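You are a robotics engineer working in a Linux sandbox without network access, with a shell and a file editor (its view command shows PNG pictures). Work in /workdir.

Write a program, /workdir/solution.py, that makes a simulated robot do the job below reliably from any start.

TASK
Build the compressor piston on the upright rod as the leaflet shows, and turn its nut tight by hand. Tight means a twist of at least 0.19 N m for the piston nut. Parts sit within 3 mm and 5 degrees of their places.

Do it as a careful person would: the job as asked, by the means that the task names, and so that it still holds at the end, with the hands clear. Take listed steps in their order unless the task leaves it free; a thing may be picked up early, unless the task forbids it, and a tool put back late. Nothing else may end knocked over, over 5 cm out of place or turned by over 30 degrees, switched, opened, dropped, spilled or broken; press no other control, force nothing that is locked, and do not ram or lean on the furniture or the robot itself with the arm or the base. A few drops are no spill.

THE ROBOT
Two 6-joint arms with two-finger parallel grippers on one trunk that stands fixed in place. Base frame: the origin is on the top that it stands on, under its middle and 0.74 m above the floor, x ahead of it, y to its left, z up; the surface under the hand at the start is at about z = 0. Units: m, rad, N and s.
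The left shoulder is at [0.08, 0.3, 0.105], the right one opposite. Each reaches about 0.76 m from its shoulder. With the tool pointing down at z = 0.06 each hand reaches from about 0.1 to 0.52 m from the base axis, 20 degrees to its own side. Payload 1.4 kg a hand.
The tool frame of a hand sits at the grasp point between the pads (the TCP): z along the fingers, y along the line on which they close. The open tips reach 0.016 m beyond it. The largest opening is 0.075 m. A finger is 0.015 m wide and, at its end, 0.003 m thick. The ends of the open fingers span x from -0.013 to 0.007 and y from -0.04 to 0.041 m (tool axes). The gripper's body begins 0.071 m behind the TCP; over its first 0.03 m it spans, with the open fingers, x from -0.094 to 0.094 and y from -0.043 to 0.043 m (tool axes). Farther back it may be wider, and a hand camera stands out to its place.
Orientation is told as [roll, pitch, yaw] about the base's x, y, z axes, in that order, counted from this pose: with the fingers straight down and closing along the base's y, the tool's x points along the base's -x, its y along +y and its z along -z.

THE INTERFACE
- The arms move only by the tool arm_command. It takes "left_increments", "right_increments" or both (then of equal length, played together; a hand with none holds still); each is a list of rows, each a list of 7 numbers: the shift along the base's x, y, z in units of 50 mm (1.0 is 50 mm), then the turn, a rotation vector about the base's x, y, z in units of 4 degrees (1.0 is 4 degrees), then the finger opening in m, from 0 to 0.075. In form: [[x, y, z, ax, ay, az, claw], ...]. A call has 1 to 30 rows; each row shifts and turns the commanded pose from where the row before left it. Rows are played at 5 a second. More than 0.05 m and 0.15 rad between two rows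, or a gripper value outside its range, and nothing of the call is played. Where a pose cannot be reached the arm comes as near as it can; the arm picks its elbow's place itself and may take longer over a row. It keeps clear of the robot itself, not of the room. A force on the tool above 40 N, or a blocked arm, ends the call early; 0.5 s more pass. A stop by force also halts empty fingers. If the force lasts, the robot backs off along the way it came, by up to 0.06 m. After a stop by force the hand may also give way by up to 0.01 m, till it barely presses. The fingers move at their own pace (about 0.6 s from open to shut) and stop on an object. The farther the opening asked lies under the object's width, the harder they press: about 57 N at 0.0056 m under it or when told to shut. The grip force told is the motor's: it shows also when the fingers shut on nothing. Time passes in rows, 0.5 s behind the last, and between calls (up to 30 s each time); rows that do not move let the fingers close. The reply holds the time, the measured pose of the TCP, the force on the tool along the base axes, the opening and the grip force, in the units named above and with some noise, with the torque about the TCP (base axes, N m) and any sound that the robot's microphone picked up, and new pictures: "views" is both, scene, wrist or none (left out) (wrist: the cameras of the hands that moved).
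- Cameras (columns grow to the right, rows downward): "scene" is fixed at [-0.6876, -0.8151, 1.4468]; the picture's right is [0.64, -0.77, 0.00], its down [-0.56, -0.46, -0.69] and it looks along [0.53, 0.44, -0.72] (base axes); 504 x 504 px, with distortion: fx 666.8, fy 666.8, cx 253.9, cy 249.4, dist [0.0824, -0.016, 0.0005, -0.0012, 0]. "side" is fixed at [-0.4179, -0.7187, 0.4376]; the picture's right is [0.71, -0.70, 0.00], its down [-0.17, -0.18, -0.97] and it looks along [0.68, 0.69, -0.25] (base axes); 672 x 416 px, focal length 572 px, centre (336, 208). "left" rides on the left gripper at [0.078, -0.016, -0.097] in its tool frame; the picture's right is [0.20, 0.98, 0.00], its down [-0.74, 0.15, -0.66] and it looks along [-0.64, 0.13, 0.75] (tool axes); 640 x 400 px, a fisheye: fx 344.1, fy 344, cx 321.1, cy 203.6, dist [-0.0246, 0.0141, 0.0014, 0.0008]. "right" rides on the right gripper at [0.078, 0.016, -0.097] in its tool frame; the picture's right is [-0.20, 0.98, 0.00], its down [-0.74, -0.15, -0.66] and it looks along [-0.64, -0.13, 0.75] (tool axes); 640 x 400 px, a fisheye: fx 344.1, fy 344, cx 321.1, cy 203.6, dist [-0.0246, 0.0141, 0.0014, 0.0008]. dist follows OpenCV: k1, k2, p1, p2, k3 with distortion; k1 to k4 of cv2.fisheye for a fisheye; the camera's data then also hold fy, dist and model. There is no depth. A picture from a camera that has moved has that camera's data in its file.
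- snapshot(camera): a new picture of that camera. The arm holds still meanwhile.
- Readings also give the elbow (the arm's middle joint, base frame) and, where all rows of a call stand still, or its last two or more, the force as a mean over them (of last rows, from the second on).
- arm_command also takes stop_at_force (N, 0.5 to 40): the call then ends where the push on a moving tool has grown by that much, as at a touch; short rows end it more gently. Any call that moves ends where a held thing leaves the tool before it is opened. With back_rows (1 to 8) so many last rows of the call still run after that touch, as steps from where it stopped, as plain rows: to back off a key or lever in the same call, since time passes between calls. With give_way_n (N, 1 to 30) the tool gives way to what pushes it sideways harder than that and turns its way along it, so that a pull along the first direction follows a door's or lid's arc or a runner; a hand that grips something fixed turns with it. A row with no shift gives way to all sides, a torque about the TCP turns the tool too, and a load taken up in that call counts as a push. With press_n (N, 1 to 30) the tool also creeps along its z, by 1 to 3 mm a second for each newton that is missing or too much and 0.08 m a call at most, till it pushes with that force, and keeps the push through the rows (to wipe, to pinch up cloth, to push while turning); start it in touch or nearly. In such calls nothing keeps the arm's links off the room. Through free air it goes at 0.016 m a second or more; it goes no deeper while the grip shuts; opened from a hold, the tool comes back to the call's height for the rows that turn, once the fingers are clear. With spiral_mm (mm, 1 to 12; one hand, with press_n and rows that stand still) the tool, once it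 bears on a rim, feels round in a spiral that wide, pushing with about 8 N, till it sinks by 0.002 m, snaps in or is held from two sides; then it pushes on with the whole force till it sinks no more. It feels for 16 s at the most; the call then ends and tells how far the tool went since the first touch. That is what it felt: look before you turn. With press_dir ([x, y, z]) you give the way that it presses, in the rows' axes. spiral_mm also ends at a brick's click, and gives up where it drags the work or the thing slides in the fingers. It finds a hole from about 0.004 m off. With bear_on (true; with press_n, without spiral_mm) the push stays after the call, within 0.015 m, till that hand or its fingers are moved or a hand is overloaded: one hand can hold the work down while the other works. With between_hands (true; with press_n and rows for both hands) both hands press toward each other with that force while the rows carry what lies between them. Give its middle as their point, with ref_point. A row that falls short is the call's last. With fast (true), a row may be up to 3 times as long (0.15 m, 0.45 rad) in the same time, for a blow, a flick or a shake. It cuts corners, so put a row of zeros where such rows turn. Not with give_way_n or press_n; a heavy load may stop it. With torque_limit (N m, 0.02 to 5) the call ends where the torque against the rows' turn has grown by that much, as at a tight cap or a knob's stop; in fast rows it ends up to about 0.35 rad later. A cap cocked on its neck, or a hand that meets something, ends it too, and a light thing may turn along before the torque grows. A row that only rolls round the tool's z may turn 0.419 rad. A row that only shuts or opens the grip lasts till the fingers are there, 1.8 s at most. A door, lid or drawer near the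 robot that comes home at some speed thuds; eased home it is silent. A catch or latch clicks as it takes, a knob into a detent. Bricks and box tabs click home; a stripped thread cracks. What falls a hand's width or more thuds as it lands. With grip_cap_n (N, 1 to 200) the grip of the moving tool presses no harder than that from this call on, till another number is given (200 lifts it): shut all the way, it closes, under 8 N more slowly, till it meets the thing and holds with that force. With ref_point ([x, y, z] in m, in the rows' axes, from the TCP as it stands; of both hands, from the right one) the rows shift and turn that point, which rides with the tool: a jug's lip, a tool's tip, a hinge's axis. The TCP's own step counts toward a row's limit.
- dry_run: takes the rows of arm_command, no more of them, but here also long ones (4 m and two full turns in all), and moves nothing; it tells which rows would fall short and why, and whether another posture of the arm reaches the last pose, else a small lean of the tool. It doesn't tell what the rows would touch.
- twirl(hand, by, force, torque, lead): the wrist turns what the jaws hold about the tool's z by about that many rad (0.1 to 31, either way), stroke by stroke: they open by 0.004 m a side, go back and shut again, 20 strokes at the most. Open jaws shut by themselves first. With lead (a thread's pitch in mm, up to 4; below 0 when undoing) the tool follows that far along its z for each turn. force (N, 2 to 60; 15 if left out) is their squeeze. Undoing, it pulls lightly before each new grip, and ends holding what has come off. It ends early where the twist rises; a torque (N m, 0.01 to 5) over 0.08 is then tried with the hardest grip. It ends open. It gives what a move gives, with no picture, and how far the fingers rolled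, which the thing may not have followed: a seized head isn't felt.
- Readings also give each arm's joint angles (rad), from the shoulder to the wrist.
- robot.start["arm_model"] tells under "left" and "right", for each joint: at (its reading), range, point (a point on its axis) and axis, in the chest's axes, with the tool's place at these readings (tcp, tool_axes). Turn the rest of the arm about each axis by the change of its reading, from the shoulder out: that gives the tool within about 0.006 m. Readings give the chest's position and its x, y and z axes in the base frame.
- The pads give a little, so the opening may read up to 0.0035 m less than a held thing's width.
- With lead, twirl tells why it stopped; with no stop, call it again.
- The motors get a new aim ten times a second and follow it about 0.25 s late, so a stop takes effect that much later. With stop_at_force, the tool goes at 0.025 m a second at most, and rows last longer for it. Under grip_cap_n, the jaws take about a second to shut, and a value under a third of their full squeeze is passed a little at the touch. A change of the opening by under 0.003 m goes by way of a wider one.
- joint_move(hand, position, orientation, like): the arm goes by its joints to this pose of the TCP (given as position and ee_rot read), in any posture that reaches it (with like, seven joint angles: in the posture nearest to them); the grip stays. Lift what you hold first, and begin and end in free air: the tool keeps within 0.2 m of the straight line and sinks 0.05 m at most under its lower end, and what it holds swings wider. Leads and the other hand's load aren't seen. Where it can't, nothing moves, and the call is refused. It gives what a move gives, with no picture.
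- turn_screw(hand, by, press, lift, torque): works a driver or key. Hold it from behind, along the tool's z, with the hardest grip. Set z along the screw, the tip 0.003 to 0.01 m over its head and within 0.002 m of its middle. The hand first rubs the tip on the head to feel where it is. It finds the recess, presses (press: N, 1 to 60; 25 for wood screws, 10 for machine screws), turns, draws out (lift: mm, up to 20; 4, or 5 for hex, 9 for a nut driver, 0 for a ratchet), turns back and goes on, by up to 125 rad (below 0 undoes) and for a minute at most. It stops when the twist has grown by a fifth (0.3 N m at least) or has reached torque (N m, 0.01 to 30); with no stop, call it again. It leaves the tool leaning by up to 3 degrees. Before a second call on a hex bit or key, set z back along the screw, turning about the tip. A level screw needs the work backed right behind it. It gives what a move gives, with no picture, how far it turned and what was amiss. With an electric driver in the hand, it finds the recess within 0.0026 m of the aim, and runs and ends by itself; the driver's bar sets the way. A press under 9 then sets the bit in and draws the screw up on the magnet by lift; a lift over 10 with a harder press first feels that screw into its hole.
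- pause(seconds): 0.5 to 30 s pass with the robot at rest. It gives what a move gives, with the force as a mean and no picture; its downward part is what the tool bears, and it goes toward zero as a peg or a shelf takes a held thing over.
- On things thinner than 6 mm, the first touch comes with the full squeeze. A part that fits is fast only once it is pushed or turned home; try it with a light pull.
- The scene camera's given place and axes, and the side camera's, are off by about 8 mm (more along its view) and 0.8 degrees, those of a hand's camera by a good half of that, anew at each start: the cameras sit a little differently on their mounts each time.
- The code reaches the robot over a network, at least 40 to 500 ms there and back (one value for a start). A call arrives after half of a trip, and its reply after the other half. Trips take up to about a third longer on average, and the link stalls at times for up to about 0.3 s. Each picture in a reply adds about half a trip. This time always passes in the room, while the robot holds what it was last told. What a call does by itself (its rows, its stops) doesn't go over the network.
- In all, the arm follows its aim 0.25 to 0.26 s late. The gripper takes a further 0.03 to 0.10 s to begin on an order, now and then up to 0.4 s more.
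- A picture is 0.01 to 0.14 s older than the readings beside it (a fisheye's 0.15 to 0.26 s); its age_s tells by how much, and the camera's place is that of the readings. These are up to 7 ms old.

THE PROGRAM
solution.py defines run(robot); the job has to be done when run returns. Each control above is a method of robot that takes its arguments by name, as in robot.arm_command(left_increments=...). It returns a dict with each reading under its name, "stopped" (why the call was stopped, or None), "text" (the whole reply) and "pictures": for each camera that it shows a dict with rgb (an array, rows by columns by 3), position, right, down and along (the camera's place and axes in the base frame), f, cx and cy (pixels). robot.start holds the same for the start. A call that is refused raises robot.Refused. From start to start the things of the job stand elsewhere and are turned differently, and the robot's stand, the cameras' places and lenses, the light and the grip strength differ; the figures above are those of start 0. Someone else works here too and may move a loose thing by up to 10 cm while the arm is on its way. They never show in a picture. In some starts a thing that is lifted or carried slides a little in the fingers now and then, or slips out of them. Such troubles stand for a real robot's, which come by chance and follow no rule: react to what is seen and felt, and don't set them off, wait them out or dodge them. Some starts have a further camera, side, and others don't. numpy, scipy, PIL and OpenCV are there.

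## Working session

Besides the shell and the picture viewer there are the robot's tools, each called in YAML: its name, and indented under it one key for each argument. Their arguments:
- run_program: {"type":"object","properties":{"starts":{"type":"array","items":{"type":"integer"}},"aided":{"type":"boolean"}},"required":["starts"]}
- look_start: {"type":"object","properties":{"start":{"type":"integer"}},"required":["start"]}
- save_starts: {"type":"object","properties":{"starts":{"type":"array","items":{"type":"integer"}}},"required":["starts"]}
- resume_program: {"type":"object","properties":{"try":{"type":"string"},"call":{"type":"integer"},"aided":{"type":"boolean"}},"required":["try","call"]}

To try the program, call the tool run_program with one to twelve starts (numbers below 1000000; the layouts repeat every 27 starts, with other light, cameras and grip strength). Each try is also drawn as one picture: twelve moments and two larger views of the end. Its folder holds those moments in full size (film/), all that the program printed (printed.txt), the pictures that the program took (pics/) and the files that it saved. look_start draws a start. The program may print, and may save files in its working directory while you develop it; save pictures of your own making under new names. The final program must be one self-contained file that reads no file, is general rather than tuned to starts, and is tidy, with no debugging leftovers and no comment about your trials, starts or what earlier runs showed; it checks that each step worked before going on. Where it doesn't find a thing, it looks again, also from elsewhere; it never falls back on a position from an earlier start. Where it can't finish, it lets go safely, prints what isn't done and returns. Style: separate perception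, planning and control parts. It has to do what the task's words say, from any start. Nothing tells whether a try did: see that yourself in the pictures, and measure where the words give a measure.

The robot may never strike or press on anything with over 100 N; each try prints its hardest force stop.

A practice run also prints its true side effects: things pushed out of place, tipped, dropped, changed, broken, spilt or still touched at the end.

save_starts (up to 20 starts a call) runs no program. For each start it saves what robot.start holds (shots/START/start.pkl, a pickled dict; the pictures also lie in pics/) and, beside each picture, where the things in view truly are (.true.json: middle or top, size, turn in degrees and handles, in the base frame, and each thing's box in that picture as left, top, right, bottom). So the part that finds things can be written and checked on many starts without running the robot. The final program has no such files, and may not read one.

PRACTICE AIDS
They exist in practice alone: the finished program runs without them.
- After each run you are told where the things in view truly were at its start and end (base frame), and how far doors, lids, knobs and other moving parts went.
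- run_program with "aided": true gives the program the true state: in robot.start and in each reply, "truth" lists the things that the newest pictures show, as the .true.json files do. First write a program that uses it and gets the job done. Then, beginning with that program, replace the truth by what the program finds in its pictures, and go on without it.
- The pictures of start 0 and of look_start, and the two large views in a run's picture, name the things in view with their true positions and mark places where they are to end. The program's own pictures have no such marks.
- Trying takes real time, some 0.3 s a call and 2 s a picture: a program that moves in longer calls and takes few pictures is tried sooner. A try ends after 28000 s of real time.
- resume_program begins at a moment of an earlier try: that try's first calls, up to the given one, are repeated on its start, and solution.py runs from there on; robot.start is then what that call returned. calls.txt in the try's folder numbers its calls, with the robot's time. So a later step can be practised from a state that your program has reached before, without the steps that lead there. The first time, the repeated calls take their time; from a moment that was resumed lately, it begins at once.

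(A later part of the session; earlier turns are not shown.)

```bash
cd /workdir && sed -n 251,500p src/d_estimation.py
```

```text
        if kind.form == "ring":
            poses += [pose(top * UP)] + askew(top, (0.005, 0.012), (0.0, 0.18, 0.36), around)
        else:
            poses += [pose(height * UP) for height in np.arange(ROD_TOP, top, -0.005)]
        if kind.form == "disc":
            poses += askew(ROD_TOP, (0.004,), (0.2, 0.4), around)
        if kind is NUT:
            poses += askew(top, (0.021,), (0.0,), np.arange(18) * np.pi / 9)
            poses += [T @ pose(axes=rotation(np.pi / 6 * UP)) for T in poses]
            poses += [pose(offset * heading(toward) + (top + kind.grip_width / 2) * UP, tipped(np.pi / 2, toward + turn))
                      @ pose(-kind.height / 2 * UP, rotation((toward + turn + np.pi / 6) * UP))
                      for turn, offset in ((0.0, 0.016), (0.8, 0.02), (1.6, 0.021), (2.4, 0.02)) for toward in np.arange(18) * np.pi / 9]
        return shifted(np.array(poses), self.fixture.place)

    def add_to_stack(self, part):
        self.parts = [other for other in self.parts if other is not part]
        if part.kind is NUT:
            self.move_nut(np.clip(part.place[2], self.stack_top, THREAD_TOP), spin_of(part.pose))
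        else:
            self.stack.append((part.kind, self.seat_of(part.kind)))

    def move_nut(self, height, spin):
        self.nut = self.on_axis(NUT, height, spin)
        self.parts = [part for part in self.parts if part.kind is not NUT] + [self.nut]

    def built(self):
        return FIXTURE + [solid for kind, lift in self.stack for solid in lifted(kind.solids, lift)]

    def loose(self, kind):
        return [part for part in self.parts if part.kind is kind]

    def forget(self, part):
        self.parts, self.last_loss = [other for other in self.parts if other is not part], part.place
        if part is self.nut:
            self.nut = None

    @property
    def needed(self):
        return LEAFLET_ORDER[len(self.stack):]

    def missing(self):
        return [kind for kind in KINDS if len(self.loose(kind)) < self.needed.count(kind)]

    def sure_parts(self):
        """The loose parts but for the latest finds of a kind that has too many: those may be something else."""
        return [part for kind in KINDS for part in self.loose(kind)[:self.needed.count(kind)]]

    def leaflet_distance(self):
        """For each cell of the table, how far it is from the wide unseen area where the leaflet stands."""
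        unseen = (~self.bare & (TABLE_GRID[..., 0] > LEAFLET_FROM)).astype(np.uint8)
        wide = cv2.morphologyEx(unseen, cv2.MORPH_OPEN, disc(0.036))
        return cv2.distanceTransform(1 - wide, cv2.DIST_L2, 5) * CELL

    def search_spots(self):
        spots = [np.array([x, y, 0.0]) for x in np.arange(-0.04, 0.6, 0.1) for y in np.arange(-0.65, 0.66, 0.1)]
        return spots + ([self.fixture.place + (self.stack_top + 0.02) * UP] if self.fixture else [])

    def from_last_loss(self, spot):
        return np.linalg.norm(spot - self.last_loss)

    def least_seen(self, spot):
        """Ranks a spot by how much of the table around it has been seen."""
        near = np.linalg.norm((TABLE_GRID - spot)[..., :2], axis=-1) < 0.06
        return self.bare[near].mean() + 3.0 * max(0.0, np.linalg.norm(spot - [0.28, 0.0, 0.0]) - 0.3)

    def shows(self, view, spot):
        """Whether a view would have shown a part at or near this spot."""
        points = spot + rectangle(0.04, 0.04)
        sight = view.camera[:3, 3] - spot
        shown = sample(view.clear, view.project(points), 0.0) > 0.99
        for solids, place in self.blockers(view):
            shown &= ~hidden_by(solids, apply(inverse(place), points), inverse(place)[:3] @ view.camera[:, 3])
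        before_leaflet = spot[0] > LEAFLET_FROM
        return shown.all() and np.linalg.norm(sight) < min(0.4, (1.3 if before_leaflet else 2.2) * sight[2])

    def blockers(self, view, thing=None):
        """The known shapes that may stand between a camera and a thing."""
        shapes = [(self.built(), self.fixture.pose)] if self.fixture and thing is not self.fixture else []
        if thing is not None:
            sight = thing.place - view.camera[:3, 3]
            shapes += [(part.kind.solids, part.pose) for part in self.parts
                       if (part.place - thing.place) @ sight < 0 and np.linalg.norm(part.place - thing.place) < 0.15]
        return shapes

    def fit_fixture(self, view, blockers=()):
        middle = self.fixture.place + min(view.camera[2, 3], 0.15) * UP
        fit = fit_nearby(view, self.built(), self.fixture.pose, [0.003] * 3 + [0.008] * 3,
                         pixels_across(view, middle, 0.0025), self.blockers(view, self.fixture) + list(blockers), 0.7)
        return fit if fit and fit.support > 0.55 else None

    def fit_part(self, view, part, blockers=()):
        offset = inverse(view.camera)[:3] @ np.r_[part.place, 1.0]
        if np.linalg.norm(offset) > 0.45 or offset[2] < 0.4 * np.linalg.norm(offset):
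            return None
        blockers = self.blockers(view, part) + list(blockers)
        fit = (fit_flat if part.lies_flat else fit_stray)(view, part.kind, part.pose, blockers)
        if fit is None:
            return None
        outline = silhouette(view, part.kind, fit.pose, blockers)
        stands_out = outline.inside > 0.65 and (outline.contrast > 0.3 or not part.lies_flat)
        return fit if stands_out and colour_gap(part.kind.colour, outline.tint, 0.25 if part.lies_flat else 0.6) < 7.5 else None

    def sight(self, view, thing, fit):
        self.sightings.append(Sighting.of(view, thing, fit))
        if thing.kind is NUT:
            turn = wrapped(spin_of(inverse(thing.pose) @ fit.pose), np.pi / 3)
            thing.pose = thing.pose @ pose(axes=rotation(turn * UP))

    def sight_known(self, view, blockers=()):
        """Fits each known thing where the view should show it. Gives the things that were found."""
        fits = {part: self.fit_part(view, part, blockers) for part in self.parts}
        if self.fixture:
            fits[self.fixture] = self.fit_fixture(view, blockers)
        fits = {thing: fit for thing, fit in fits.items() if fit}
        for thing, fit in fits.items():
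            self.sight(view, thing, fit)
        return list(fits)

    def note_bare_table(self, view):
        foreign, valid = from_above(view, view.foreign, 0.0)
        self.bare |= cv2.erode(((foreign < 0.3) & (valid > 0)).astype(np.uint8), np.ones((3, 3))) > 0

    def discover(self, views):
        """Finds the fixture and the parts in the first views, calibrating the arms on the way."""
        scores = {}
        for view in views:
            arm = self.arms[view.station.side]
            arm.add(arm.locate(view).station)
            for find in find_fixture(view) + find_parts(view):
                scores[Sighting.of(view, Thing.on_table(find.kind, find.fit.pose), find.fit)] = find.score
        sightings, votes = sorted(scores, key=lambda sighting: np.linalg.norm(sighting.seen_as[:3, 3])), {}
        adjust(self.arms, sightings, 5)
        bring_together(self.arms, sightings)
        for sighting in sightings:
            thing = sighting.thing
            sighting.thing = next((other for other in votes if other.kind is thing.kind
                                   and np.linalg.norm(other.place - thing.place) < 0.035), thing)
            votes[sighting.thing] = votes.get(sighting.thing, 0.0) + scores[sighting] - 2.7
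        adjust(self.arms, sightings, 5)
        things = spaced(sorted(votes, key=lambda thing: -votes[thing]), lambda thing: thing.place)
        self.parts = [thing for thing in things if thing.kind]
        self.fixture = next((thing for thing in things if not thing.kind), None)
        found = [self.sight_known(view) for view in views]
        self.parts = [part for part in self.parts if any(part in things for things in found)]
        adjust(self.arms, self.sightings, 3)
        for view, things in zip(views, found):
            self.sight_new(view, things)
            self.note_bare_table(view)
        adjust(self.arms, self.sightings, 2)

    def sight_new(self, view, found, blockers=()):
        """Adds the parts that a view shows besides the found ones. A clear find ousts what was thought to lie there."""
        fresh = []
        for find in find_parts(view, self.blockers(view) + list(blockers), [thing.place for thing in found]):
            part = Thing(find.kind, find.fit.pose) if find.fit.pose[2, 3] > 0.008 else Thing.on_table(find.kind, find.fit.pose)
            doubt = 0.025 * np.linalg.norm(part.place - view.camera[:3, 3])
            rivals = [other for other in self.parts if np.linalg.norm(other.place - part.place) < 0.03]
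            if rivals and rivals[0].kind is part.kind and np.linalg.norm(rivals[0].place - part.place) < doubt:
                part = rivals[0]
            elif rivals and find.score < 3.3:
                continue
            self.parts = [other for other in self.parts if other not in rivals] + [part]
            self.sight(view, part, find.fit)
            fresh.append(part)
        return fresh

    def known_regions(self, view):
        """The pixels of each known thing but the fixture's green base, with its colour."""
        parts = self.sure_parts() + [self.on_axis(kind, lift, 0.0) for kind, lift in self.stack]
        steel = [np.vstack([circle(tube.radius, z, 8)[0] + tube.at for z in (tube.low, tube.high)]) for tube in FIXTURE[2:]]
        distance = self.leaflet_distance()
        leaflet = [on_grid(distance, leaflet_foot(view.meets(level))) < 0.01 for level in (0.0, 0.015, 0.035, 0.06, 0.1)]
        return ([(view.region(part.outline), part.kind.colour) for part in parts]
                + [(view.region(apply(self.fixture.pose, points)), STEEL) for points in steel]
                + [(np.any(leaflet, 0), PAPER)])

    def find_strays(self, view, kind):
        """The finds of a further part of a kind that lies in any way, best first."""
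        finds, (unknown, marks) = [], unexplained(view, kind, self.fixture.pose, self.known_regions(view))
        for starts in fallen_poses(view, kind, unknown, marks, self.bare):
            near = [(part.kind.solids, part.pose) for part in self.sure_parts()
                    if np.linalg.norm(part.place - starts[0, :3, 3]) < 0.07]
            finds += find_fallen(view, kind, starts, marks, self.blockers(view) + near)
        if kind is self.needed[0] and np.linalg.norm(view.camera[:3, 3] - self.fixture.place - self.stack_top * UP) < 0.35:
            finds += [find for find in find_perched(view, kind, self.perches(kind), self.blockers(view))
                      if find.fit.pose[2, 3] > min(self.seat_of(kind), self.stack_top) - 0.003]
        return sorted(finds, key=lambda find: -find.score)

    def sight_stray(self, view, refuted):
        """Adds a missing part that a view shows lying in any way, unless it was twice refuted there. Gives it, or None."""
        for kind in self.missing() if self.fixture else []:
            for find in self.find_strays(view, kind):
                part = Thing(kind, kind.way_up(find.fit.pose))
                if part.overlapping(self.sure_parts()) or len(part.overlapping(refuted)) > 1:
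                    continue
                fit = fit_stray(view, kind, part.pose, self.blockers(view))
                if fit:
                    self.parts = [other for other in self.parts if not part.overlapping([other])] + [part]
                    self.sight(view, part, fit)
                    return part
        return None

    def orient(self, view, blockers=()):
        """Refines an arm's errors by the known things in a located view. Gives the things that were found."""
        self.arms[view.station.side].add(view.station)
        found = self.sight_known(view, blockers)
        adjust(self.arms, self.sightings, 2)
        return found

    def take_in(self, view, blockers=()):
        """Learns all from a located view: known things, new or moved parts, and parts that are gone."""
        for find in [] if self.fixture else find_fixture(view):
            self.fixture = Thing.on_table(None, find.fit.pose)
        found = self.orient(view, blockers)
        fresh = self.sight_new(view, found, blockers)
        if fresh:
            adjust(self.arms, self.sightings, 2)
        for part in [part for part in self.parts if part not in found + fresh]:
            if silhouette(view, part.kind, part.pose, self.blockers(view, part) + list(blockers)).inside <= 0.2:
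                self.forget(part)
        for part in found:
            if not part.lies_flat and tilt_of(part.pose) < 0.08 and part.place[2] < 0.003:
                part.laid_flat()
        self.note_bare_table(view)
        return found + fresh

    def triangulate(self, views, kind, expected):
        """The pose of a part on or over the rod, from views taken at one moment; None if none shows it."""
        part = Thing(kind, expected)
        sightings = []
        for view in views:
            before = view.camera
            fit = fit_aloft(view, kind, part.pose, self.blockers(view))
            if fit:
                sightings.append(Sighting.of(view, part, fit))
            self.orient(view, [(kind.solids, fit.pose if fit else part.pose)])
            if fit and len(sightings) == 1:
                part.pose = view.camera @ inverse(before) @ fit.pose
        if not sightings:
            return None
        self.sightings += sightings
        adjust(self.arms, self.sightings, 2)
        return part.pose
```

```bash
cd /workdir && cat src/e_planning.py
```

```text
# =============================================================================================
# Planning
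# =============================================================================================

# ---- Keeping clear: the arm is modelled as balls (rows of x, y, z, radius), the things as columns ----

# Slices of a finger: z in the tool frame, x of its far edge, and its thickness.
FINGER_SLICES = [(0.0157, -0.008, 0.003), (0.002, -0.018, 0.005), (-0.012, -0.028, 0.0075), (-0.026, -0.038, 0.013),
                 (-0.040, -0.050, 0.020), (-0.047, -0.068, 0.023), (-0.053, -0.094, 0.025)]


def finger_balls(opening):
    rows = []
    for z, far, thick in FINGER_SLICES:
        rim = [(x, thick) for x in np.linspace(TIP[0], far, 2 + int((TIP[0] - far) / 0.016))] + [(TIP[0], 0.0), (far, 0.0)]
        rows += [(x, sign * (opening / 2 + y), z, 0.0) for sign in (1, -1) for x, y in rim]
    return np.array(rows)


def palm_balls():
    return np.array([(x, y, -0.068, 0.008) for x in np.linspace(-0.087, -0.001, 9) for y in np.linspace(-0.036, 0.036, 7)])


def body_balls(side):
    """The gripper's body, its wrist and its camera."""
    rows = [(x, y, -0.083, 0.018) for x in (-0.077, -0.044, -0.011) for y in (-0.026, 0.0, 0.026)]
    rows += [(-0.044, 0.0, z, 0.033) for z in (-0.12, -0.15, -0.18)]
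    rows += [(0.078, -0.016, -0.097, 0.018), (0.05, -0.016, -0.112, 0.012), (0.022, -0.012, -0.125, 0.012)]
    return np.array(rows) * [1, SIDES[side], 1, 1]


def link_balls(points):
    """The upper arm and the forearm, from the points on the joints' axes."""
    shares = np.linspace(0.0, 1.0, 7)[:, None]
    upper, fore = (points[..., None, i, :] * (1 - shares) + points[..., None, i + 1, :] * shares for i in (1, 2))
    centres = np.concatenate([upper, fore, points[..., 4:5, :]], -2)
    return np.concatenate([centres, np.full(centres.shape[:-1] + (1,), 0.04)], -1)


def load_balls(kind, hold):
    """A part that is held at a pose in the tool frame."""
    rim = np.vstack([circle(kind.radius, height, 10)[0] for height in (0.0, kind.height)] + [np.zeros(3)])
    return np.c_[apply(hold, rim), np.zeros(len(rim))]


def placed(T, balls):
    centres = apply(T, balls[:, :3])
    return np.concatenate([centres, np.broadcast_to(balls[:, 3:], centres.shape[:-1] + (1,))], -1)


def gap_between(balls, others):
    apart = np.linalg.norm(balls[..., :, None, :3] - others[..., None, :, :3], axis=-1)
    return (apart - balls[..., :, None, 3] - others[..., None, :, 3]).min((-1, -2))


def gap_to_column(balls, across, top):
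    """The least gap between balls and a column, given their level distance from its wall."""
    above = balls[..., 2] - top
    outside = np.hypot(np.maximum(across, 0.0), np.maximum(above, 0.0))
    return (outside + np.minimum(np.maximum(across, above), 0.0) - balls[..., 3]).min(-1)


def gap_to_fingers(tool, opening, balls):
    """The least gap between balls and the solid fingers, for things so thin that they might pass between the fingers' balls."""
    x, y, z = np.moveaxis(apply(inverse(tool), balls[:, :3]), -1, 0)
    levels, far, thick = np.transpose(FINGER_SLICES[::-1])
    out = np.abs(y) - opening / 2
    beyond = np.maximum([np.interp(z, levels, far) - x, -out, -0.07 - z], [x - TIP[0], out - np.interp(z, levels, thick), z - TIP[2]])
    return (np.linalg.norm(np.maximum(beyond, 0.0), axis=0) - balls[:, 3]).min(-1)


def other_side(side):
    return next(name for name in SIDES if name != side)


class Scene:
    """The obstacles for one arm: all that is known on the table, and the other arm in its given posture."""
    TRUNK = [(np.zeros(3), 0.06, 0.12), (np.array([-0.04, 0.0, 0.0]), 0.05, 0.7)]

    def __init__(self, world, side, other_joints, without=None, fingers_may_meet=False):
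        self.world, self.side, self.arm = world, side, world.arms[side]
        tool, points, _ = world.arms[other_side(side)].linkage(other_joints)
        fingers = [] if fingers_may_meet else [placed(tool, finger_balls(OPEN)[::6] + [0, 0, 0, 0.015])]
        self.other = np.vstack([link_balls(points), placed(tool, body_balls(other_side(side))), *fingers])
        self.leaflet = world.leaflet_distance()
        self.columns = self.TRUNK + [(arm.chain.base, 0.045, 0.06) for arm in world.arms.values()]
        self.columns += [(part.middle, part.kind.radius, part.outline[:, 2].max()) for part in world.parts if part is not without]
        if world.fixture:
            self.columns += [(world.fixture.place, radius, top) for radius, top in
                             ((0.026 if world.stack else 0.016, world.stack_top), (0.007, SHOULDER), (0.0055, ROD_TOP))]

    def gap_to_things(self, balls):
        gaps = [gap_to_column(balls, np.linalg.norm(balls[..., :2] - place[:2], axis=-1) - radius, top)
                for place, radius, top in self.columns]
        if self.world.fixture:
            local = np.abs(apply(inverse(self.world.fixture.pose), balls[..., :3])[..., :2])
            for box in (PLATE, (BLOCK[0] + 0.008, BLOCK[1] + 0.008, BLOCK[2])):
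                beyond = local - box[:2]
                across = np.linalg.norm(np.maximum(beyond, 0.0), axis=-1) + np.minimum(beyond.max(-1), 0.0)
                gaps.append(gap_to_column(balls, across, box[2]))
        gaps.append(gap_to_column(balls, on_grid(self.leaflet, leaflet_foot(balls[..., :3])), LEAFLET_HEIGHT))
        return np.min(gaps, 0)

    def gaps(self, q, opening=None, load=None):
        """The arm's least gaps in each posture, to the things and to the robot. With no opening, the fingers are left out."""
        tool, points, _ = self.arm.linkage(q + self.arm.error(q))
        links, body, palm = link_balls(points), placed(tool, body_balls(self.side)), placed(tool, palm_balls())
        extras = [balls for balls in (opening and finger_balls(opening), load) if balls is not None]
        hand = np.concatenate([body, palm] + [placed(tool, balls) for balls in extras], -2)
        coarse = np.concatenate([body] + [placed(tool, balls[::3]) for balls in extras], -2)
        shoulder = np.array([[*self.arm.chain.base[:2], z, 0.06] for z in (0.02, 0.07)])
        to_things = [(body[..., 2] - body[..., 3]).min(-1) + 0.003, self.gap_to_things(hand),
                     self.gap_to_things(links[..., 3:, :]) - 0.01]
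        if opening and self.world.fixture:
            rod = np.array([[0.0, 0.0, z, 0.006] for z in np.arange(ROD_TOP - 0.003, self.world.stack_top, -0.006)])
            to_things.append(gap_to_fingers(tool, opening, placed(self.world.fixture.pose, rod)))
        to_robot = [gap_between(links, self.other) - 0.02, gap_between(coarse, self.other) - 0.02,
                    gap_between(coarse, shoulder) - 0.018, gap_between(coarse, links[..., :5, :]) - 0.015]
        return np.stack([np.min(to_things, 0), np.min(to_robot, 0)])

    def clearance(self, q, opening=None, load=None):
        return self.gaps(q, opening, load).min(0)

    def rate(self, poses, opening=None, load=None):
        """Postures for rows of poses, and a score for each row: 0 at best, minus infinity where it can't be done."""
        q, room = self.arm.solve(poses)
        room, gaps = room.min(-1), np.full((2, len(q)), -1.0)
        reached = room > 0.05
        if reached.any():
            gaps[:, reached] = self.gaps(q[reached], opening, load).min(-1)
        score = 100 * np.minimum(gaps - 0.013, 0.0).sum(0) + 4 * np.minimum(room - 0.22, 0.0) - 3.0 * (gaps[1] < 0.002)
        return q, np.where((gaps[0] > 0.002) & (gaps[1] > -0.015), score, -np.inf)


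# ---- Poses ----

LEANS = np.array([-0.3, -0.15, 0.0, 0.15, 0.3, 0.38, 0.46, 0.54, 0.62, 0.7, 0.78, 0.84])
TABLE_LEANS, TABLE_ROLL = (-0.35, 0.84), 0.55
HOVER, STANDOFF, RAISE, NUT_OPENING = 0.022, 0.04, 0.04, 0.043
SURVEY = [(0.3, 0.30, 0.17, 0.2, 0.0), (0.4, 0.19, 0.16, 0.0, 0.1), (-0.15, 0.17, 0.14, -0.05, 0.0), (-0.7, 0.17, 0.16, 0.05, 0.0),
          (-1.1, 0.17, 0.15, 0.0, -0.5), (-0.75, 0.22, 0.24, 0.4, 0.0), (-0.2, 0.30, 0.22, 0.35, 0.0), (0.2, 0.36, 0.08, 0.6, 0.0)]
PARKED = (0.9, 0.25, 0.22, 0.3, 0.0)
DETOURS = [(0.3, 0.12, 0.4), (0.2, 0.14, 0.1), (0.14, 0.165, 0.12), (0.4, 0.13, 0.6), (0.22, 0.22, 0.3), (0.32, 0.26, 0.55),
           (0.42, 0.26, 0.7), (0.3, 0.32, 0.9)]


def polar_pose(arm, side, outward, radius, height, lean, twist):
    """A tool pose told from an arm's own base, with angles counted away from the robot's middle."""
    sign = SIDES[side]
    return pose(arm.chain.base + radius * heading(sign * outward) + height * UP, attitude(sign * (outward + twist), lean))


def parked_posture(world, side):
    return world.arms[side].solve(polar_pose(world.arms[side], side, *PARKED))[0]


def grip_pose(kind, place, yaw, lean):
    """The tool poses at which the fingertips straddle an upright part."""
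    axes = attitude(yaw, lean)
    share = np.interp(lean, [-0.3, 0.3], [0.15, 0.85])[..., None]
    contact = np.einsum("...ij,...j->...i", axes, share * TIP + (1 - share) * FAR_TIP)
    lowest = np.minimum(axes[..., 2, :] @ TIP, axes[..., 2, :] @ FAR_TIP)
    return pose(place - contact * [1, 1, 0] + np.multiply.outer(kind.grip_height - lowest, UP), axes)


def rim_pose(kind, yaw, lean):
    """The tool poses, in a part's own frame, at which the pads meet its widest rim from any side."""
    axes = attitude(yaw, lean)
    return pose(kind.solids[0].high / 2 * UP - axes @ PAD, axes)


def face_pose(kind, around, sign):
    """The tool poses, in a part's own frame, at which the pads meet its two faces from any side."""
    axes = rotation(np.multiply.outer(around, UP)) @ np.array([[0.0, 0.0, 1.0], [sign, 0.0, 0.0], [0.0, sign, 0.0]])
    return pose(kind.height / 2 * UP - (kind.radius - 0.008) * axes[..., 2] - axes @ PAD, axes)


def backed_off(tool, height=STANDOFF, slant=0.5):
    """The tool drawn up and back, squarely to the line on which its fingers close."""
    way, closing = UP - slant * heading(yaw_of(tool)), tool[..., :3, 1]
    return shifted(tool, height * (way - (way * closing).sum(-1, keepdims=True) * closing))


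def drawn_back(tool, distance):
    return tool @ pose(-distance * UP)


def carrying(hold, place, yaw):
    """The tool poses that put a held part upright at a place, with the fingers pointing toward yaw."""
    axes = rotation(np.multiply.outer(yaw - yaw_of(hold[:3, :3].T), UP)) @ hold[:3, :3].T
    return pose(place - axes @ hold[:3, 3], axes)


def usual_hold(kind, lean):
    return inverse(grip_pose(kind, np.zeros(3), 0.0, lean))


def opening_for(width):
    return min(OPEN, width + 0.019)


def righting(hold):
    """The least turn in the tool frame that takes a held part's axis to where up can be for a hand at the table."""
    axis = hold[:3, 2]
    lean = np.clip(np.arctan2(-axis[0] + 0.06 * abs(axis[1]), -axis[2] + 0.2 * abs(axis[1])), *TABLE_LEANS)
    roll = np.clip(np.arcsin(np.clip(axis[1], -1.0, 1.0)), -TABLE_ROLL, TABLE_ROLL)
    up = np.array([-np.sin(lean) * np.cos(roll), np.sin(roll), -np.cos(lean) * np.cos(roll)])
    return Rotation.align_vectors([up], [axis])[0]


def needs_handover(kind, hold):
    return kind.is_carrier and righting(hold).magnitude() > 0.6 and abs(hold[1, 2]) < 0.5


def resting_frame(kind, width, hold):
    """The frame in the tool that meets the table when a held part is set down, as nearly upright as may be."""
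    if righting(hold).magnitude() > righting(hold @ kind.flip).magnitude() + 0.3 * kind.is_carrier:
        hold = hold @ kind.flip
    axes = righting(hold).as_matrix() @ hold[:3, :3]
    points, middle = np.vstack([apply(hold, kind.rims), finger_balls(opening_for(width))[:, :3]]), kind.middle(hold)
    return pose(middle + ((points - middle) @ axes[:, 2]).min() * axes[:, 2], axes)


# ---- Choices ----

@dataclass
class Grip:
    """A way to take a part: the tool's pose in the part's frame, and the width that the jaws meet there."""
    side: str
    part: Thing
    local: np.ndarray
    width: float
    score: float

    @property
    def pose(self):
        return self.part.pose @ self.local

    @property
    def opening(self):
        return opening_for(self.width) if self.part.lies_flat else self.width + 0.013

    def likeness(self, other):
        step = difference(self.pose, other.pose)
        return (self.side == other.side and np.linalg.norm(step[:3]) < 0.025) * np.exp(-(step[3:] @ step[3:]) / 0.3 ** 2)


def working_scene(world, side, without=None):
    return Scene(world, side, parked_posture(world, other_side(side)), without)


def plan_mounting(scene, kind, hold):
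    """The best yaw at which to lower a held part onto the rod, and its score."""
    world = scene.world
    turns = np.linspace(-0.75, 0.75, 7)
    yaws = scene.arm.chain.bearing(world.fixture.place) + turns
    heights = np.linspace(world.seat_of(kind), ROD_TOP + HOVER, 3)
    _, score = scene.rate(np.stack([carrying(hold, world.fixture.place + z * UP, yaws) for z in heights], 1))
    score = score - 0.5 * np.abs(turns)
    return yaws[score.argmax()], score.max()


@dataclass
class Strokes:
    """How the nut is turned: the hand, which leans, swings clockwise round the rod from the first yaw to the last."""
    side: str
    lean: float
    first: float
    last: float

    def pose(self, place, yaw):
        return grip_pose(NUT, place + 0.002 * UP, yaw, self.lean)

    def start_for(self, spin):
        """The earliest yaw at which the jaws meet two flats of the nut."""
        return min(self.first, self.first + 0.15 - (self.first + 0.15 - spin) % (np.pi / 3))


def plan_strokes(world, nut):
    """The arm, lean and range of yaw that give the widest strokes with ease, or None."""
    best = (-np.inf, None)
    for side, arm in world.arms.items():
        scene, yaws = working_scene(world, side, nut), arm.chain.bearing(nut.place) + np.radians(np.arange(90, -91, -5))
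        for lean in LEANS[LEANS > 0.2]:
            way = Strokes(side, lean, 0.0, 0.0)
            tools = np.stack([way.pose(world.fixture.place + z * UP, yaws) for z in (world.stack_top + 0.01, THREAD_TOP + 0.01)], 1)
            score = scene.rate(tools, NUT_OPENING)[1]
            for steps, worth in ((26, 3.0), (23, 2.7), (14, 0.0)):
                windows = np.lib.stride_tricks.sliding_window_view(score, steps + 1)
                eases = windows.min(1) + windows.mean(1) + worth - lean
                start = eases.argmax()
                best = max(best, (eases[start], replace(way, first=yaws[start], last=yaws[start + steps])), key=lambda entry: entry[0])
    return best[1]


def lean_worth(world, side, kind):
    """What each lean of a grip is worth: most if it lets the part go straight onto the rod with ease."""
    scene, worth = working_scene(world, side), {lean: -3.5 - 0.5 * abs(lean - 0.3) for lean in LEANS}
    for lean in LEANS[LEANS > 0.2]:
        worth[lean] = max(worth[lean], plan_mounting(scene, kind, usual_hold(kind, lean))[1] - 0.8 * lean)
    return worth


def flat_grips(scene, part, worth):
    """The grips from above for a part that lies flat, each worth as much as its lean."""
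    bearing, spin = scene.arm.chain.bearing(part.place), spin_of(part.pose)
    turns = np.linspace(-1.6, 1.6, 17)
    if part.kind is NUT:
        turns = wrapped(spin - bearing, np.pi / 3) + np.arange(-2, 3) * np.pi / 3
    return [Grip(scene.side, part, grip_pose(part.kind, np.zeros(3), bearing + turn - spin, lean), part.kind.grip_width, worth[lean])
            for turn in turns for lean in LEANS]


def stray_grips(scene, part):
    """The grips for a part that lies in any way. Those that make it easy to set it upright are worth most."""
    kind, yaws, grips = part.kind, np.arange(24) * np.pi / 12, []
    ways = [(grip_pose(kind, lift * UP, yaws, np.full(24, lean)), kind.grip_width, -150.0 * lift)
            for lift in (0.0, 0.003) for lean in LEANS]
    ways += [(rim_pose(kind, yaws, np.full(24, lean)), 2 * kind.radius, -0.7) for lean in np.arange(-3.1, 3.1, 0.15)]
    ways += [(face_pose(kind, np.arange(48) * np.pi / 24, sign), kind.height, -0.7) for sign in (1.0, -1.0)]
    for poses, width, worth in ways:
        for local in poses[(part.pose @ poses)[:, 2, 2] < -0.45]:
            grip, hold = Grip(scene.side, part, local, width, 0.0), kind.way_up(inverse(local), -UP)
            effort = 2.5 if needs_handover(kind, hold) else 3.0 * righting(hold).magnitude()
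            grip.score = 20.0 + worth - effort - 1.5 * abs(grip.pose[2, 1]) - grip.pose[2, 2]
            if apply(grip.pose, finger_balls(grip.opening)[:, :3])[:, 2].min() > 0.001:
                grips.append(grip)
    return grips


def rate_grips(scene, grips):
    """Those of a part's grips that the arm can do, with their ease added to their scores."""
    if not grips:
        return []
    part, tools, rated = grips[0].part, np.stack([grip.pose for grip in grips]), []
    lift = max(RAISE, scene.world.is_over_stack(part.middle) * (ROD_TOP + HOVER - part.place[2]))
    turns = wrapped(yaw_of(tools) - scene.arm.chain.bearing(part.place))
    for opening in {grip.opening for grip in grips}:
        chosen = np.flatnonzero([grip.opening == opening for grip in grips])
        tool = tools[chosen]
        eases = scene.rate(np.stack([tool, backed_off(tool, 0.02), backed_off(tool), shifted(tool, lift * UP)], 1), opening)[1] - 0.25 * turns[chosen] ** 2
        rated += [replace(grips[i], score=grips[i].score + ease) for i, ease in zip(chosen, eases) if ease > -np.inf]
    return rated


def plan_grips(world, kind, tried):
    """The ways to take a part of a kind, best first. Those that let it go straight onto the rod rank higher."""
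    grips = []
    for side in SIDES:
        worth = lean_worth(world, side, kind)
        for part in world.loose(kind):
            scene = working_scene(world, side, part)
            grips += rate_grips(scene, flat_grips(scene, part, worth) if part.lies_flat else stray_grips(scene, part))
    if not grips:
        scenes = [(working_scene(world, side, part), part) for side in SIDES for part in world.loose(kind)]
        grips = [grip for scene, part in scenes for grip in rate_grips(scene, stray_grips(scene, part))]
    return sorted(grips, key=lambda grip: 2.0 * sum(grip.likeness(other) for other in tried) - grip.score)


def plan_handover(world, side, kind, width, hold):
    """How a held carrier can pass to the other hand: the giver's posture and the taker's pose in the part's frame, or None."""
    toward = -SIDES[side] * np.array([0.9, 1.3, 1.7, 2.1])
    axes = np.array([tipped(tilt, way) @ rotation(spin * UP) for tilt in (0.7, 1.0, 1.3, 1.6, 1.9) for way in toward
                     for spin in np.arange(12) * np.pi / 6])
    parts = np.vstack([pose(place, axes) for place in ([0.2, 0.0, 0.22], [0.3, 0.0, 0.27], [0.4, 0.0, 0.24])])
    q, eases = working_scene(world, side).rate((parts @ inverse(hold))[:, None], width, load_balls(kind, hold))
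    turn, lean = combinations(np.radians([-120, -90, -60, 60, 90, 120]), LEANS[5::2])
    takes = grip_pose(kind, np.zeros(3), yaw_of(inverse(hold)) + turn, lean)
    worth = np.array([*map(lean_worth(world, other_side(side), kind).get, lean)])
    best = (-np.inf, None)
    for i in np.flatnonzero(eases > max(-3.0, eases.max() - 1.0)):
        scene, tool = Scene(world, other_side(side), q[i, 0], fingers_may_meet=True), parts[i] @ takes
        postures, score = scene.rate(np.stack([tool, drawn_back(tool, STANDOFF)], 1), opening_for(kind.grip_width))
        twist = np.abs(postures[:, 0] - scene.arm.chain.home)[:, 4:].sum(1) + np.abs(q[i, 0] - world.arms[side].chain.home)[4:].sum()
        score = score + eases[i] - 2.0 * np.cos(turn) ** 2 + 0.5 * worth - 0.6 * lean - 0.3 * twist
        best = max(best, (score.max(), (q[i, 0], takes[score.argmax()])), key=lambda entry: entry[0])
    return best[1]


def plan_set_down(scene, kind, width, hold):
    """A free spot for a held part from where it is easy to take again, and the hand's yaw there; or None."""
    chain, sign = scene.arm.chain, SIDES[scene.side]
    outward, radius = combinations(np.linspace(-1.1, 0.2, 14), np.linspace(0.21, 0.42, 8))
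    spots = chain.base + radius[:, None] * heading(sign * outward)
    approach = spots[:, None] - np.multiply.outer([0.0, 0.06, 0.12], heading(sign * outward)).swapaxes(0, 1)
    free = scene.gap_to_things(np.concatenate([approach, np.zeros(approach.shape[:-1] + (1,))], -1) + [0, 0, 0.001, 0])
    on_table = on_grid(cv2.erode(scene.world.bare.astype(np.uint8), np.ones((25, 25))), spots) > 0
    tool = carrying(resting_frame(kind, width, hold), spots, sign * outward)
    _, score = scene.rate(np.stack([tool, backed_off(tool), shifted(tool, RAISE * UP)], 1), opening_for(width), load_balls(kind, hold))
    score = score + 20 * np.minimum(free, 0.06) - 3 * np.abs(radius - 0.35) - 2.0 * ~on_table
    return (spots[score.argmax()], sign * outward[score.argmax()]) if score.max() > -np.inf else None


def plan_looks(world, spot, earlier):
    """Arms and postures with a good view of a spot, best first. Places far from the earlier cameras rank higher."""
    looks = []
    turn, lean, distance = combinations(np.linspace(-1.5, 1.5, 7), np.arange(-0.7, 0.9, 0.25), [0.2, 0.27, 0.36])
    for side, arm in world.arms.items():
        axes = attitude(arm.chain.bearing(spot) + turn, lean)
        sight = axes @ arm.mount[:3, :3] @ np.array([0.0, -0.3, 0.95])
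        eyes = spot - distance[:, None] * sight
        tool, scene = pose(eyes - axes @ arm.mount[:3, 3], axes), working_scene(world, side)
        q, score = scene.rate(tool[:, None], OPEN)
        lines = spot + 0.01 * UP - (distance[:, None] * np.linspace(0.1, 0.8, 15))[..., None] * sight[:, None]
        hidden = scene.gap_to_things(np.concatenate([lines, np.zeros(lines.shape[:-1] + (1,))], -1)) < 0.0
        known = np.max([0.0 * turn] + [np.exp(-((eyes - eye) ** 2).sum(1) / 0.1 ** 2) for eye in earlier], 0)
        score = score - 0.3 * np.abs(turn) - 3 * distance - sight[:, 2] - 2.0 * hidden - known
        looks += [(score[i], side, q[i, 0]) for i in np.flatnonzero((score > -np.inf) & (tool[:, 2, 3] > 0.08))]
    return [look[1:] for look in sorted(looks, key=lambda look: -look[0])[:4]]


def plan_watch(world, side, busy_postures):
    """Postures from which an arm's camera sees the rod from the side while the other arm works there, best first."""
    arm, rod = world.arms[side], world.fixture.place
    turn, lean, distance = combinations(np.linspace(-0.9, 0.9, 13), [0.3, 0.45, 0.6], [0.23, 0.26, 0.3, 0.34])
    yaw = arm.chain.bearing(rod) + turn
    axes = attitude(yaw, lean)
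    tool = pose(rod + 0.115 * UP - distance[:, None] * (axes @ arm.mount[:3, 2]) - axes @ arm.mount[:3, 3], axes)
    rated = [Scene(world, side, busy).rate(tool[:, None], OPEN) for busy in busy_postures]
    across = np.abs(np.cos(yaw - yaw_of(world.arms[other_side(side)].true_tool(busy_postures[0]))))
    score = np.min([score for _, score in rated], 0) - 1.5 * across ** 2 - 0.2 * np.abs(turn) - 6 * distance - np.abs(lean - 0.5)
    postures = []
    while score.max() > -6.0 and len(postures) < 4:
        best = score.argmax()
        postures.append(rated[0][0][best, 0])
        score[np.abs(turn - turn[best]) < 0.35] = -np.inf
    return postures


# ---- Paths ----

def between(a, b, spacing):
    return np.linspace(a, b, 2 + int(np.abs(b - a).max() / spacing))


def plan_route(scene, start, goal, opening, load=None):
    """Postures that lead from start to goal along straight lines in joint space, or None."""
    chain = scene.arm.chain
    ends = scene.clearance(np.stack([start, goal]), opening, load)

    def is_clear(a, b):
        path = between(a, b, 0.025)
        far = np.linalg.norm(path[:, None] - np.stack([start, goal]), axis=-1)
        needed = np.minimum(0.014, (ends - 0.002 + 0.03 * far).min(1))
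        height = scene.arm.true_tool(path)[:, 2, 3]
        return np.all(scene.clearance(path, opening, load) >= needed) and height.min() > min(0.05, height[0], height[-1]) - 0.005

    if is_clear(start, goal):
        return [goal]
    raised = chain.solve(np.stack([polar_pose(scene.arm, scene.side, 0.0, *shape, 0.0) for shape in DETOURS]))[0]
    vias = [np.r_[turn, q[1:]] for q in raised for turn in (start[0], (start[0] + goal[0]) / 2, goal[0])]
    for end in (start, goal):
        tool = chain.forward(end)[0]
        q, room = chain.solve(np.stack([shifted(tool, 0.06 * UP), shifted(tool, 0.13 * UP), backed_off(tool, 0.08),
                                        shifted(tool, -0.07 * heading(yaw_of(tool))), drawn_back(tool, 0.07)]), end)
        vias += list(q[room > 0.03])
    nodes = np.array([start, goal] + vias)
    nodes = nodes[np.r_[True, True, scene.clearance(nodes[2:], opening, load) > 0.01]]
    lengths = np.linalg.norm((nodes[:, None] - nodes) * [1.0, 1.0, 1.0, 0.6, 0.4, 0.3], axis=-1) + 0.1
    lengths[0, 1], passed = 0.0, set()
    while True:
        before = dijkstra(lengths, indices=0, return_predecessors=True)[1]
        if before[1] < 0:
            return None
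        route = [1]
        while route[0] != 0:
            route.insert(0, before[route[0]])
        for a, b in zip(route, route[1:]):
            if (a, b) not in passed and not is_clear(nodes[a], nodes[b]):
                lengths[a, b] = 0.0
                break
            passed.add((a, b))
        else:
            return list(nodes[route[1:]])
```

```bash
cd /workdir && sed -n 1,310p src/f_control.py
```

```text
# =============================================================================================
# Control
# =============================================================================================

class Trouble(Exception):
    """A step did not go as planned."""


class Link:
    """The connection to the robot, and its latest reply."""
    ROWS_A_CALL = 30

    def __init__(self, robot):
        self.robot, self.reply = robot, robot.start

    def play(self, rows, views="none", **options):
        """Plays each side's rows. Tells why they ended early, or None."""
        count = len(next(iter(rows.values())))
        for first in range(0, count, self.ROWS_A_CALL):
            last = first + self.ROWS_A_CALL
            increments = {f"{side}_increments": own[first:last] for side, own in rows.items()}
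            try:
                self.reply = self.robot.arm_command(**increments, views=views if last >= count else "none", **options)
            except self.robot.Refused as refusal:
                return str(refusal)
            why = self.reply["stopped"] or next((line for line in self.reply["text"].splitlines() if "out of reach" in line), None)
            if why:
                return why
        return None


class Hand:
    """One arm as the motors see it: its readings, the pose it was last told (its aim), and plain moves."""
    STRIDE, SWING, MOST_LAG = 0.04, 0.13, 0.025

    def __init__(self, link, side):
        start = link.reply
        self.link, self.side = link, side
        self.chain = Chain(start["arm_model"][side], pose(start["chest position"], np.transpose(start["chest axes"])))
        self.lens = Lens(start["pictures"][side])
        picture = start["pictures"][side]
        axes = Rotation.from_matrix(np.transpose([picture["right"], picture["down"], picture["along"]])).as_matrix()
        self.told_mount = inverse(self.read) @ pose(picture["position"], axes)
        self.aim, self.opening = self.read, OPEN

    def reading(self, name):
        return self.link.reply[f"{self.side}_{name}"]

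    @property
    def read(self):
        return pose(self.reading("position"), Rotation.from_euler("xyz", self.reading("ee_rot")).as_matrix() @ FINGERS_DOWN)

    @property
    def joints(self):
        return self.chain.solve(self.read, np.array(self.reading("joint angles"))[self.chain.used])[0]

    def view(self):
        return View(Station(self.side, self.joints), self.lens, self.link.reply["pictures"][self.side]["rgb"], self.reading("width"))

    def rows_needed(self, step, pace=1.0):
        return max(1, int(np.ceil(max(np.linalg.norm(step[:3]) / self.STRIDE, np.linalg.norm(step[3:]) / self.SWING) / pace)))

    def rows_to(self, goal, count):
        step = difference(goal, self.aim) / count
        self.aim = goal
        return [np.r_[step[:3] / 0.05, np.degrees(step[3:]) / 4, self.opening].tolist()] * count

    def play(self, goals, pace=1.0, rest=0, **options):
        """Moves the aim through poses, then rests for some rows. Tells why that ended early, or None."""
        rows = []
        for goal in goals:
            rows += self.rows_to(goal, self.rows_needed(difference(goal, self.aim), pace))
        why = self.link.play({self.side: rows + self.rows_to(self.aim, 1) * rest}, **options)
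        if not why and np.linalg.norm((self.aim - self.read)[:3, 3]) > self.MOST_LAG:
            why = "something holds the hand back"
            self.link.play({self.side: self.rows_to(self.read, self.rows_needed(difference(self.read, self.aim)))})
        elif why:
            self.aim = self.read
        return why

    def move(self, goals, **options):
        why = self.play(goals, **options)
        if why:
            raise Trouble(f"the {self.side} arm's move ended early: {why}")

    def shift(self, step, **options):
        self.move([nudged(self.aim, step)], **options)

    def follow(self, postures):
        path = [self.joints]
        for q in postures:
            tools = self.chain.forward(np.linspace(path[-1], q, 21))[0]
            count = self.rows_needed(20 * np.abs(difference(tools[1:], tools[:-1])).max(0))
            path += list(np.linspace(path[-1], q, count + 1)[1:])
        self.move(self.chain.forward(np.array(path[1:]))[0])

    def set_fingers(self, opening):
        self.opening = opening
        self.move([], rest=1)

    def check_width(self, width, tolerance=0.0035):
        if abs(self.reading("width") + 0.001 - width) > tolerance:
            raise Trouble(f"it is not gripped as it should be: the fingers are {self.reading('width') * 1000:.0f} mm apart")

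    def take_picture(self):
        self.move([], rest=1, views="wrist")
        return self.view()


@dataclass
class Held:
    """A part in the fingers: the width at which they hold it, and its pose in the frame of that hand's camera."""
    hand: Hand
    kind: Kind
    width: float
    seen_as: np.ndarray


class Worker:
    """Moves that draw on what is known: looking, travelling, and steering the hands to true poses."""

    def __init__(self, robot):
        self.link = Link(robot)
        self.hands = {side: Hand(self.link, side) for side in SIDES}
        self.world, self.held, self.eyes = None, None, []

    def arm(self, hand):
        return self.world.arms[hand.side]

    def tool(self, hand):
        return self.arm(hand).true_tool(hand.joints)

    @property
    def hold(self):
        return self.arm(self.held.hand).mount @ self.held.seen_as

    @property
    def held_pose(self):
        return self.tool(self.held.hand) @ self.hold

    def scene(self, hand, without=None):
        return Scene(self.world, hand.side, self.hands[other_side(hand.side)].joints, without)

    # ---- Looking ----

    def survey(self):
        """Sweeps both cameras over the table, finds the things and calibrates the arms."""
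        views = {side: [hand.view()] for side, hand in self.hands.items()}
        for shape in SURVEY:
            goals = {hand: polar_pose(hand, side, *shape) for side, hand in self.hands.items()}
            count = max(hand.rows_needed(difference(goal, hand.aim)) for hand, goal in goals.items())
            rows = {hand.side: hand.rows_to(goal, count) + hand.rows_to(goal, 1) for hand, goal in goals.items()}
            if self.link.play(rows, views="wrist"):
                for hand in self.hands.values():
                    hand.aim = hand.read
                continue
            for side, hand in self.hands.items():
                views[side].append(hand.view())
        self.world = World({side: ArmEstimate(hand.chain, fit_mount(views[side], hand.told_mount)) for side, hand in self.hands.items()})
        self.world.discover(views["left"] + views["right"])

    def look(self, hand):
        """Takes a picture and learns from it, also how the held part sits. Gives the view and the things found."""
        view, blockers = self.arm(hand).locate(hand.take_picture()), []
        if self.held and self.held.hand is hand:
            fit = fit_aloft(view, self.held.kind, view.camera @ self.held.seen_as, self.world.blockers(view))
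            if fit:
                self.held.seen_as = inverse(view.camera) @ fit.pose
            blockers = [(self.held.kind.solids, view.camera @ self.held.seen_as)]
        return view, self.world.take_in(view, blockers)

    def look_from_two_sides(self, hand, kind, expected):
        """The pose of a part at the rod, seen by the working hand's camera and by the other's, or None."""
        watcher = self.hands[other_side(hand.side)]
        why = self.link.play({each.side: each.rows_to(each.aim, 1) for each in (hand, watcher)}, views="wrist")
        if why:
            raise Trouble(f"the arms did not hold still: {why}")
        own, side = (self.arm(each).locate(each.view()) for each in (hand, watcher))
        fingers, tool = finger_balls(hand.reading("width"))[:, :3], self.tool(hand)
        in_front = (fingers[:, 1] * (inverse(tool) @ side.camera)[1, 3] > 0) & (fingers[:, 2] > -0.045)
        side.clear[side.region(apply(tool, fingers[in_front]))] = 0.0
        found = self.world.triangulate([own, side], kind, expected)
        if self.held and found is not None:
            self.held.seen_as = inverse(own.camera) @ found
        return found

    def look_at(self, spot):
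        """Looks at a spot from a new place, with either hand. Gives the view, or None, and the things found."""
        for side, posture in plan_looks(self.world, spot, self.eyes):
            hand = self.hands[side]
            try:
                self.take_turn(hand)
                self.travel(hand, posture, OPEN)
                view, found = self.look(hand)
            except Trouble:
                continue
            self.eyes.append(view.camera[:3, 3])
            return view, found
        return None, []

    def search(self, is_found, rank):
        """Looks at spot after spot till something is found. A part that lies oddly has to show in a second view."""
        spots, stray, refuted = sorted(self.world.search_spots(), key=rank), None, []
        while stray or (spots and not is_found()):
            view, found = self.look_at(stray.middle if stray else spots.pop(0))
            if stray and stray not in found:
                self.world.forget(stray)
                refuted.append(stray)
            stray = view and len(refuted) < 12 and self.world.sight_stray(view, refuted)
            spots = [spot for spot in spots if not (view and self.world.shows(view, spot))]
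        if is_found():
            self.eyes = []
        return bool(is_found())

    # ---- Moving ----

    def take_hold(self, hand, kind, width, T):
        """Notes that a hand has shut on a part at this pose."""
        tool = self.tool(hand)
        self.held = Held(hand, kind, width, inverse(tool @ self.arm(hand).mount) @ kind.way_up(T, -tool[:3, 2]))

    def check_grip(self):
        self.held.hand.check_width(self.held.width)

    def travel(self, hand, goal, opening=None):
        """Goes to a posture along a clear route, with the held part or else with the fingers at an opening."""
        width, load = (opening, None) if opening else (self.held.width, load_balls(self.held.kind, self.hold))
        route = plan_route(self.scene(hand), hand.joints, goal, width, load)
        if route is None:
            raise Trouble(f"there is no clear way for the {hand.side} arm")
        hand.opening = opening or hand.opening
        hand.follow(route)

    def posture_for(self, hand, tool, near=None):
        q, room = self.arm(hand).solve(tool, near)
        if room < 0.0:
            raise Trouble(f"the {hand.side} arm can't reach the pose that is needed")
        return q

    def reading_for(self, hand, tool):
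        return hand.chain.forward(self.posture_for(hand, tool, hand.joints))[0]

    def park(self, hand):
        parked = parked_posture(self.world, hand.side)
        if np.abs(hand.joints - parked).max() > 0.08:
            self.travel(hand, parked, OPEN)

    def take_turn(self, hand):
        self.park(self.hands[other_side(hand.side)])

    def steer(self, hand, tool, gain=1.0):
        """Shifts the aim by what lies between the tool and a true pose, sideways only by a share. Gives the error left."""
        goal = self.reading_for(hand, tool)
        hand.shift(difference(goal, hand.read) * [gain, gain, 1.0, gain, gain, gain], pace=0.6)
        return difference(hand.read, goal)

    def settle(self, hand, tool, tolerance=0.001):
        for gain in (1.0, 0.7, 0.6, 0.5, 0.5):
            error = self.steer(hand, tool, gain)
            if np.abs(error[:3]).max() < tolerance and np.abs(error[3:]).max() < 0.015:
                break

    def glide(self, hand, tools, **options):
        """Moves the aim by the steps between true poses, so that a push that is on stays on."""
        readings, q = [], hand.joints
        for tool in tools:
            q = self.posture_for(hand, tool, q)
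            readings.append(hand.chain.forward(q)[0])
        lead = difference(hand.aim, readings[0])
        return hand.play([nudged(reading, lead) for reading in readings[1:]], **options)


class Builder(Worker):
    """The job: fetches each part in the leaflet's order, puts it on the rod, and runs the nut down."""
    TRIES, MOST_STROKES = 10, 60
    TWIST_STOP, TWIST_TIGHT = 0.3, 0.36

    def __init__(self, robot):
        super().__init__(robot)
        self.tried_grips = []

    def build(self):
        self.survey()
        self.search(lambda: self.world.fixture and not self.world.missing(), self.world.least_seen)
        if not self.search(lambda: self.world.fixture, self.world.least_seen):
            raise Trouble("the rod was not found")
        self.assemble()

    def assemble(self):
        for kind in self.world.needed:
            self.install(kind)

    def install(self, kind):
        """Mounts the next part, with new tries after a trouble."""
        world = self.world
        for attempt in range(self.TRIES):
            try:
                if attempt:
                    self.empty_hands()
                    self.search(lambda: not world.missing(), world.from_last_loss)
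                if any(self.search(lambda: world.loose(kind), world.least_seen) for _ in range(2)):
                    return self.mount(kind)
            except Trouble as trouble:
                print(f"{kind.name}: {trouble}")
            else:
                raise Trouble(f"the {kind.name} was not found")
        raise Trouble(f"the {kind.name} could not be mounted")
```

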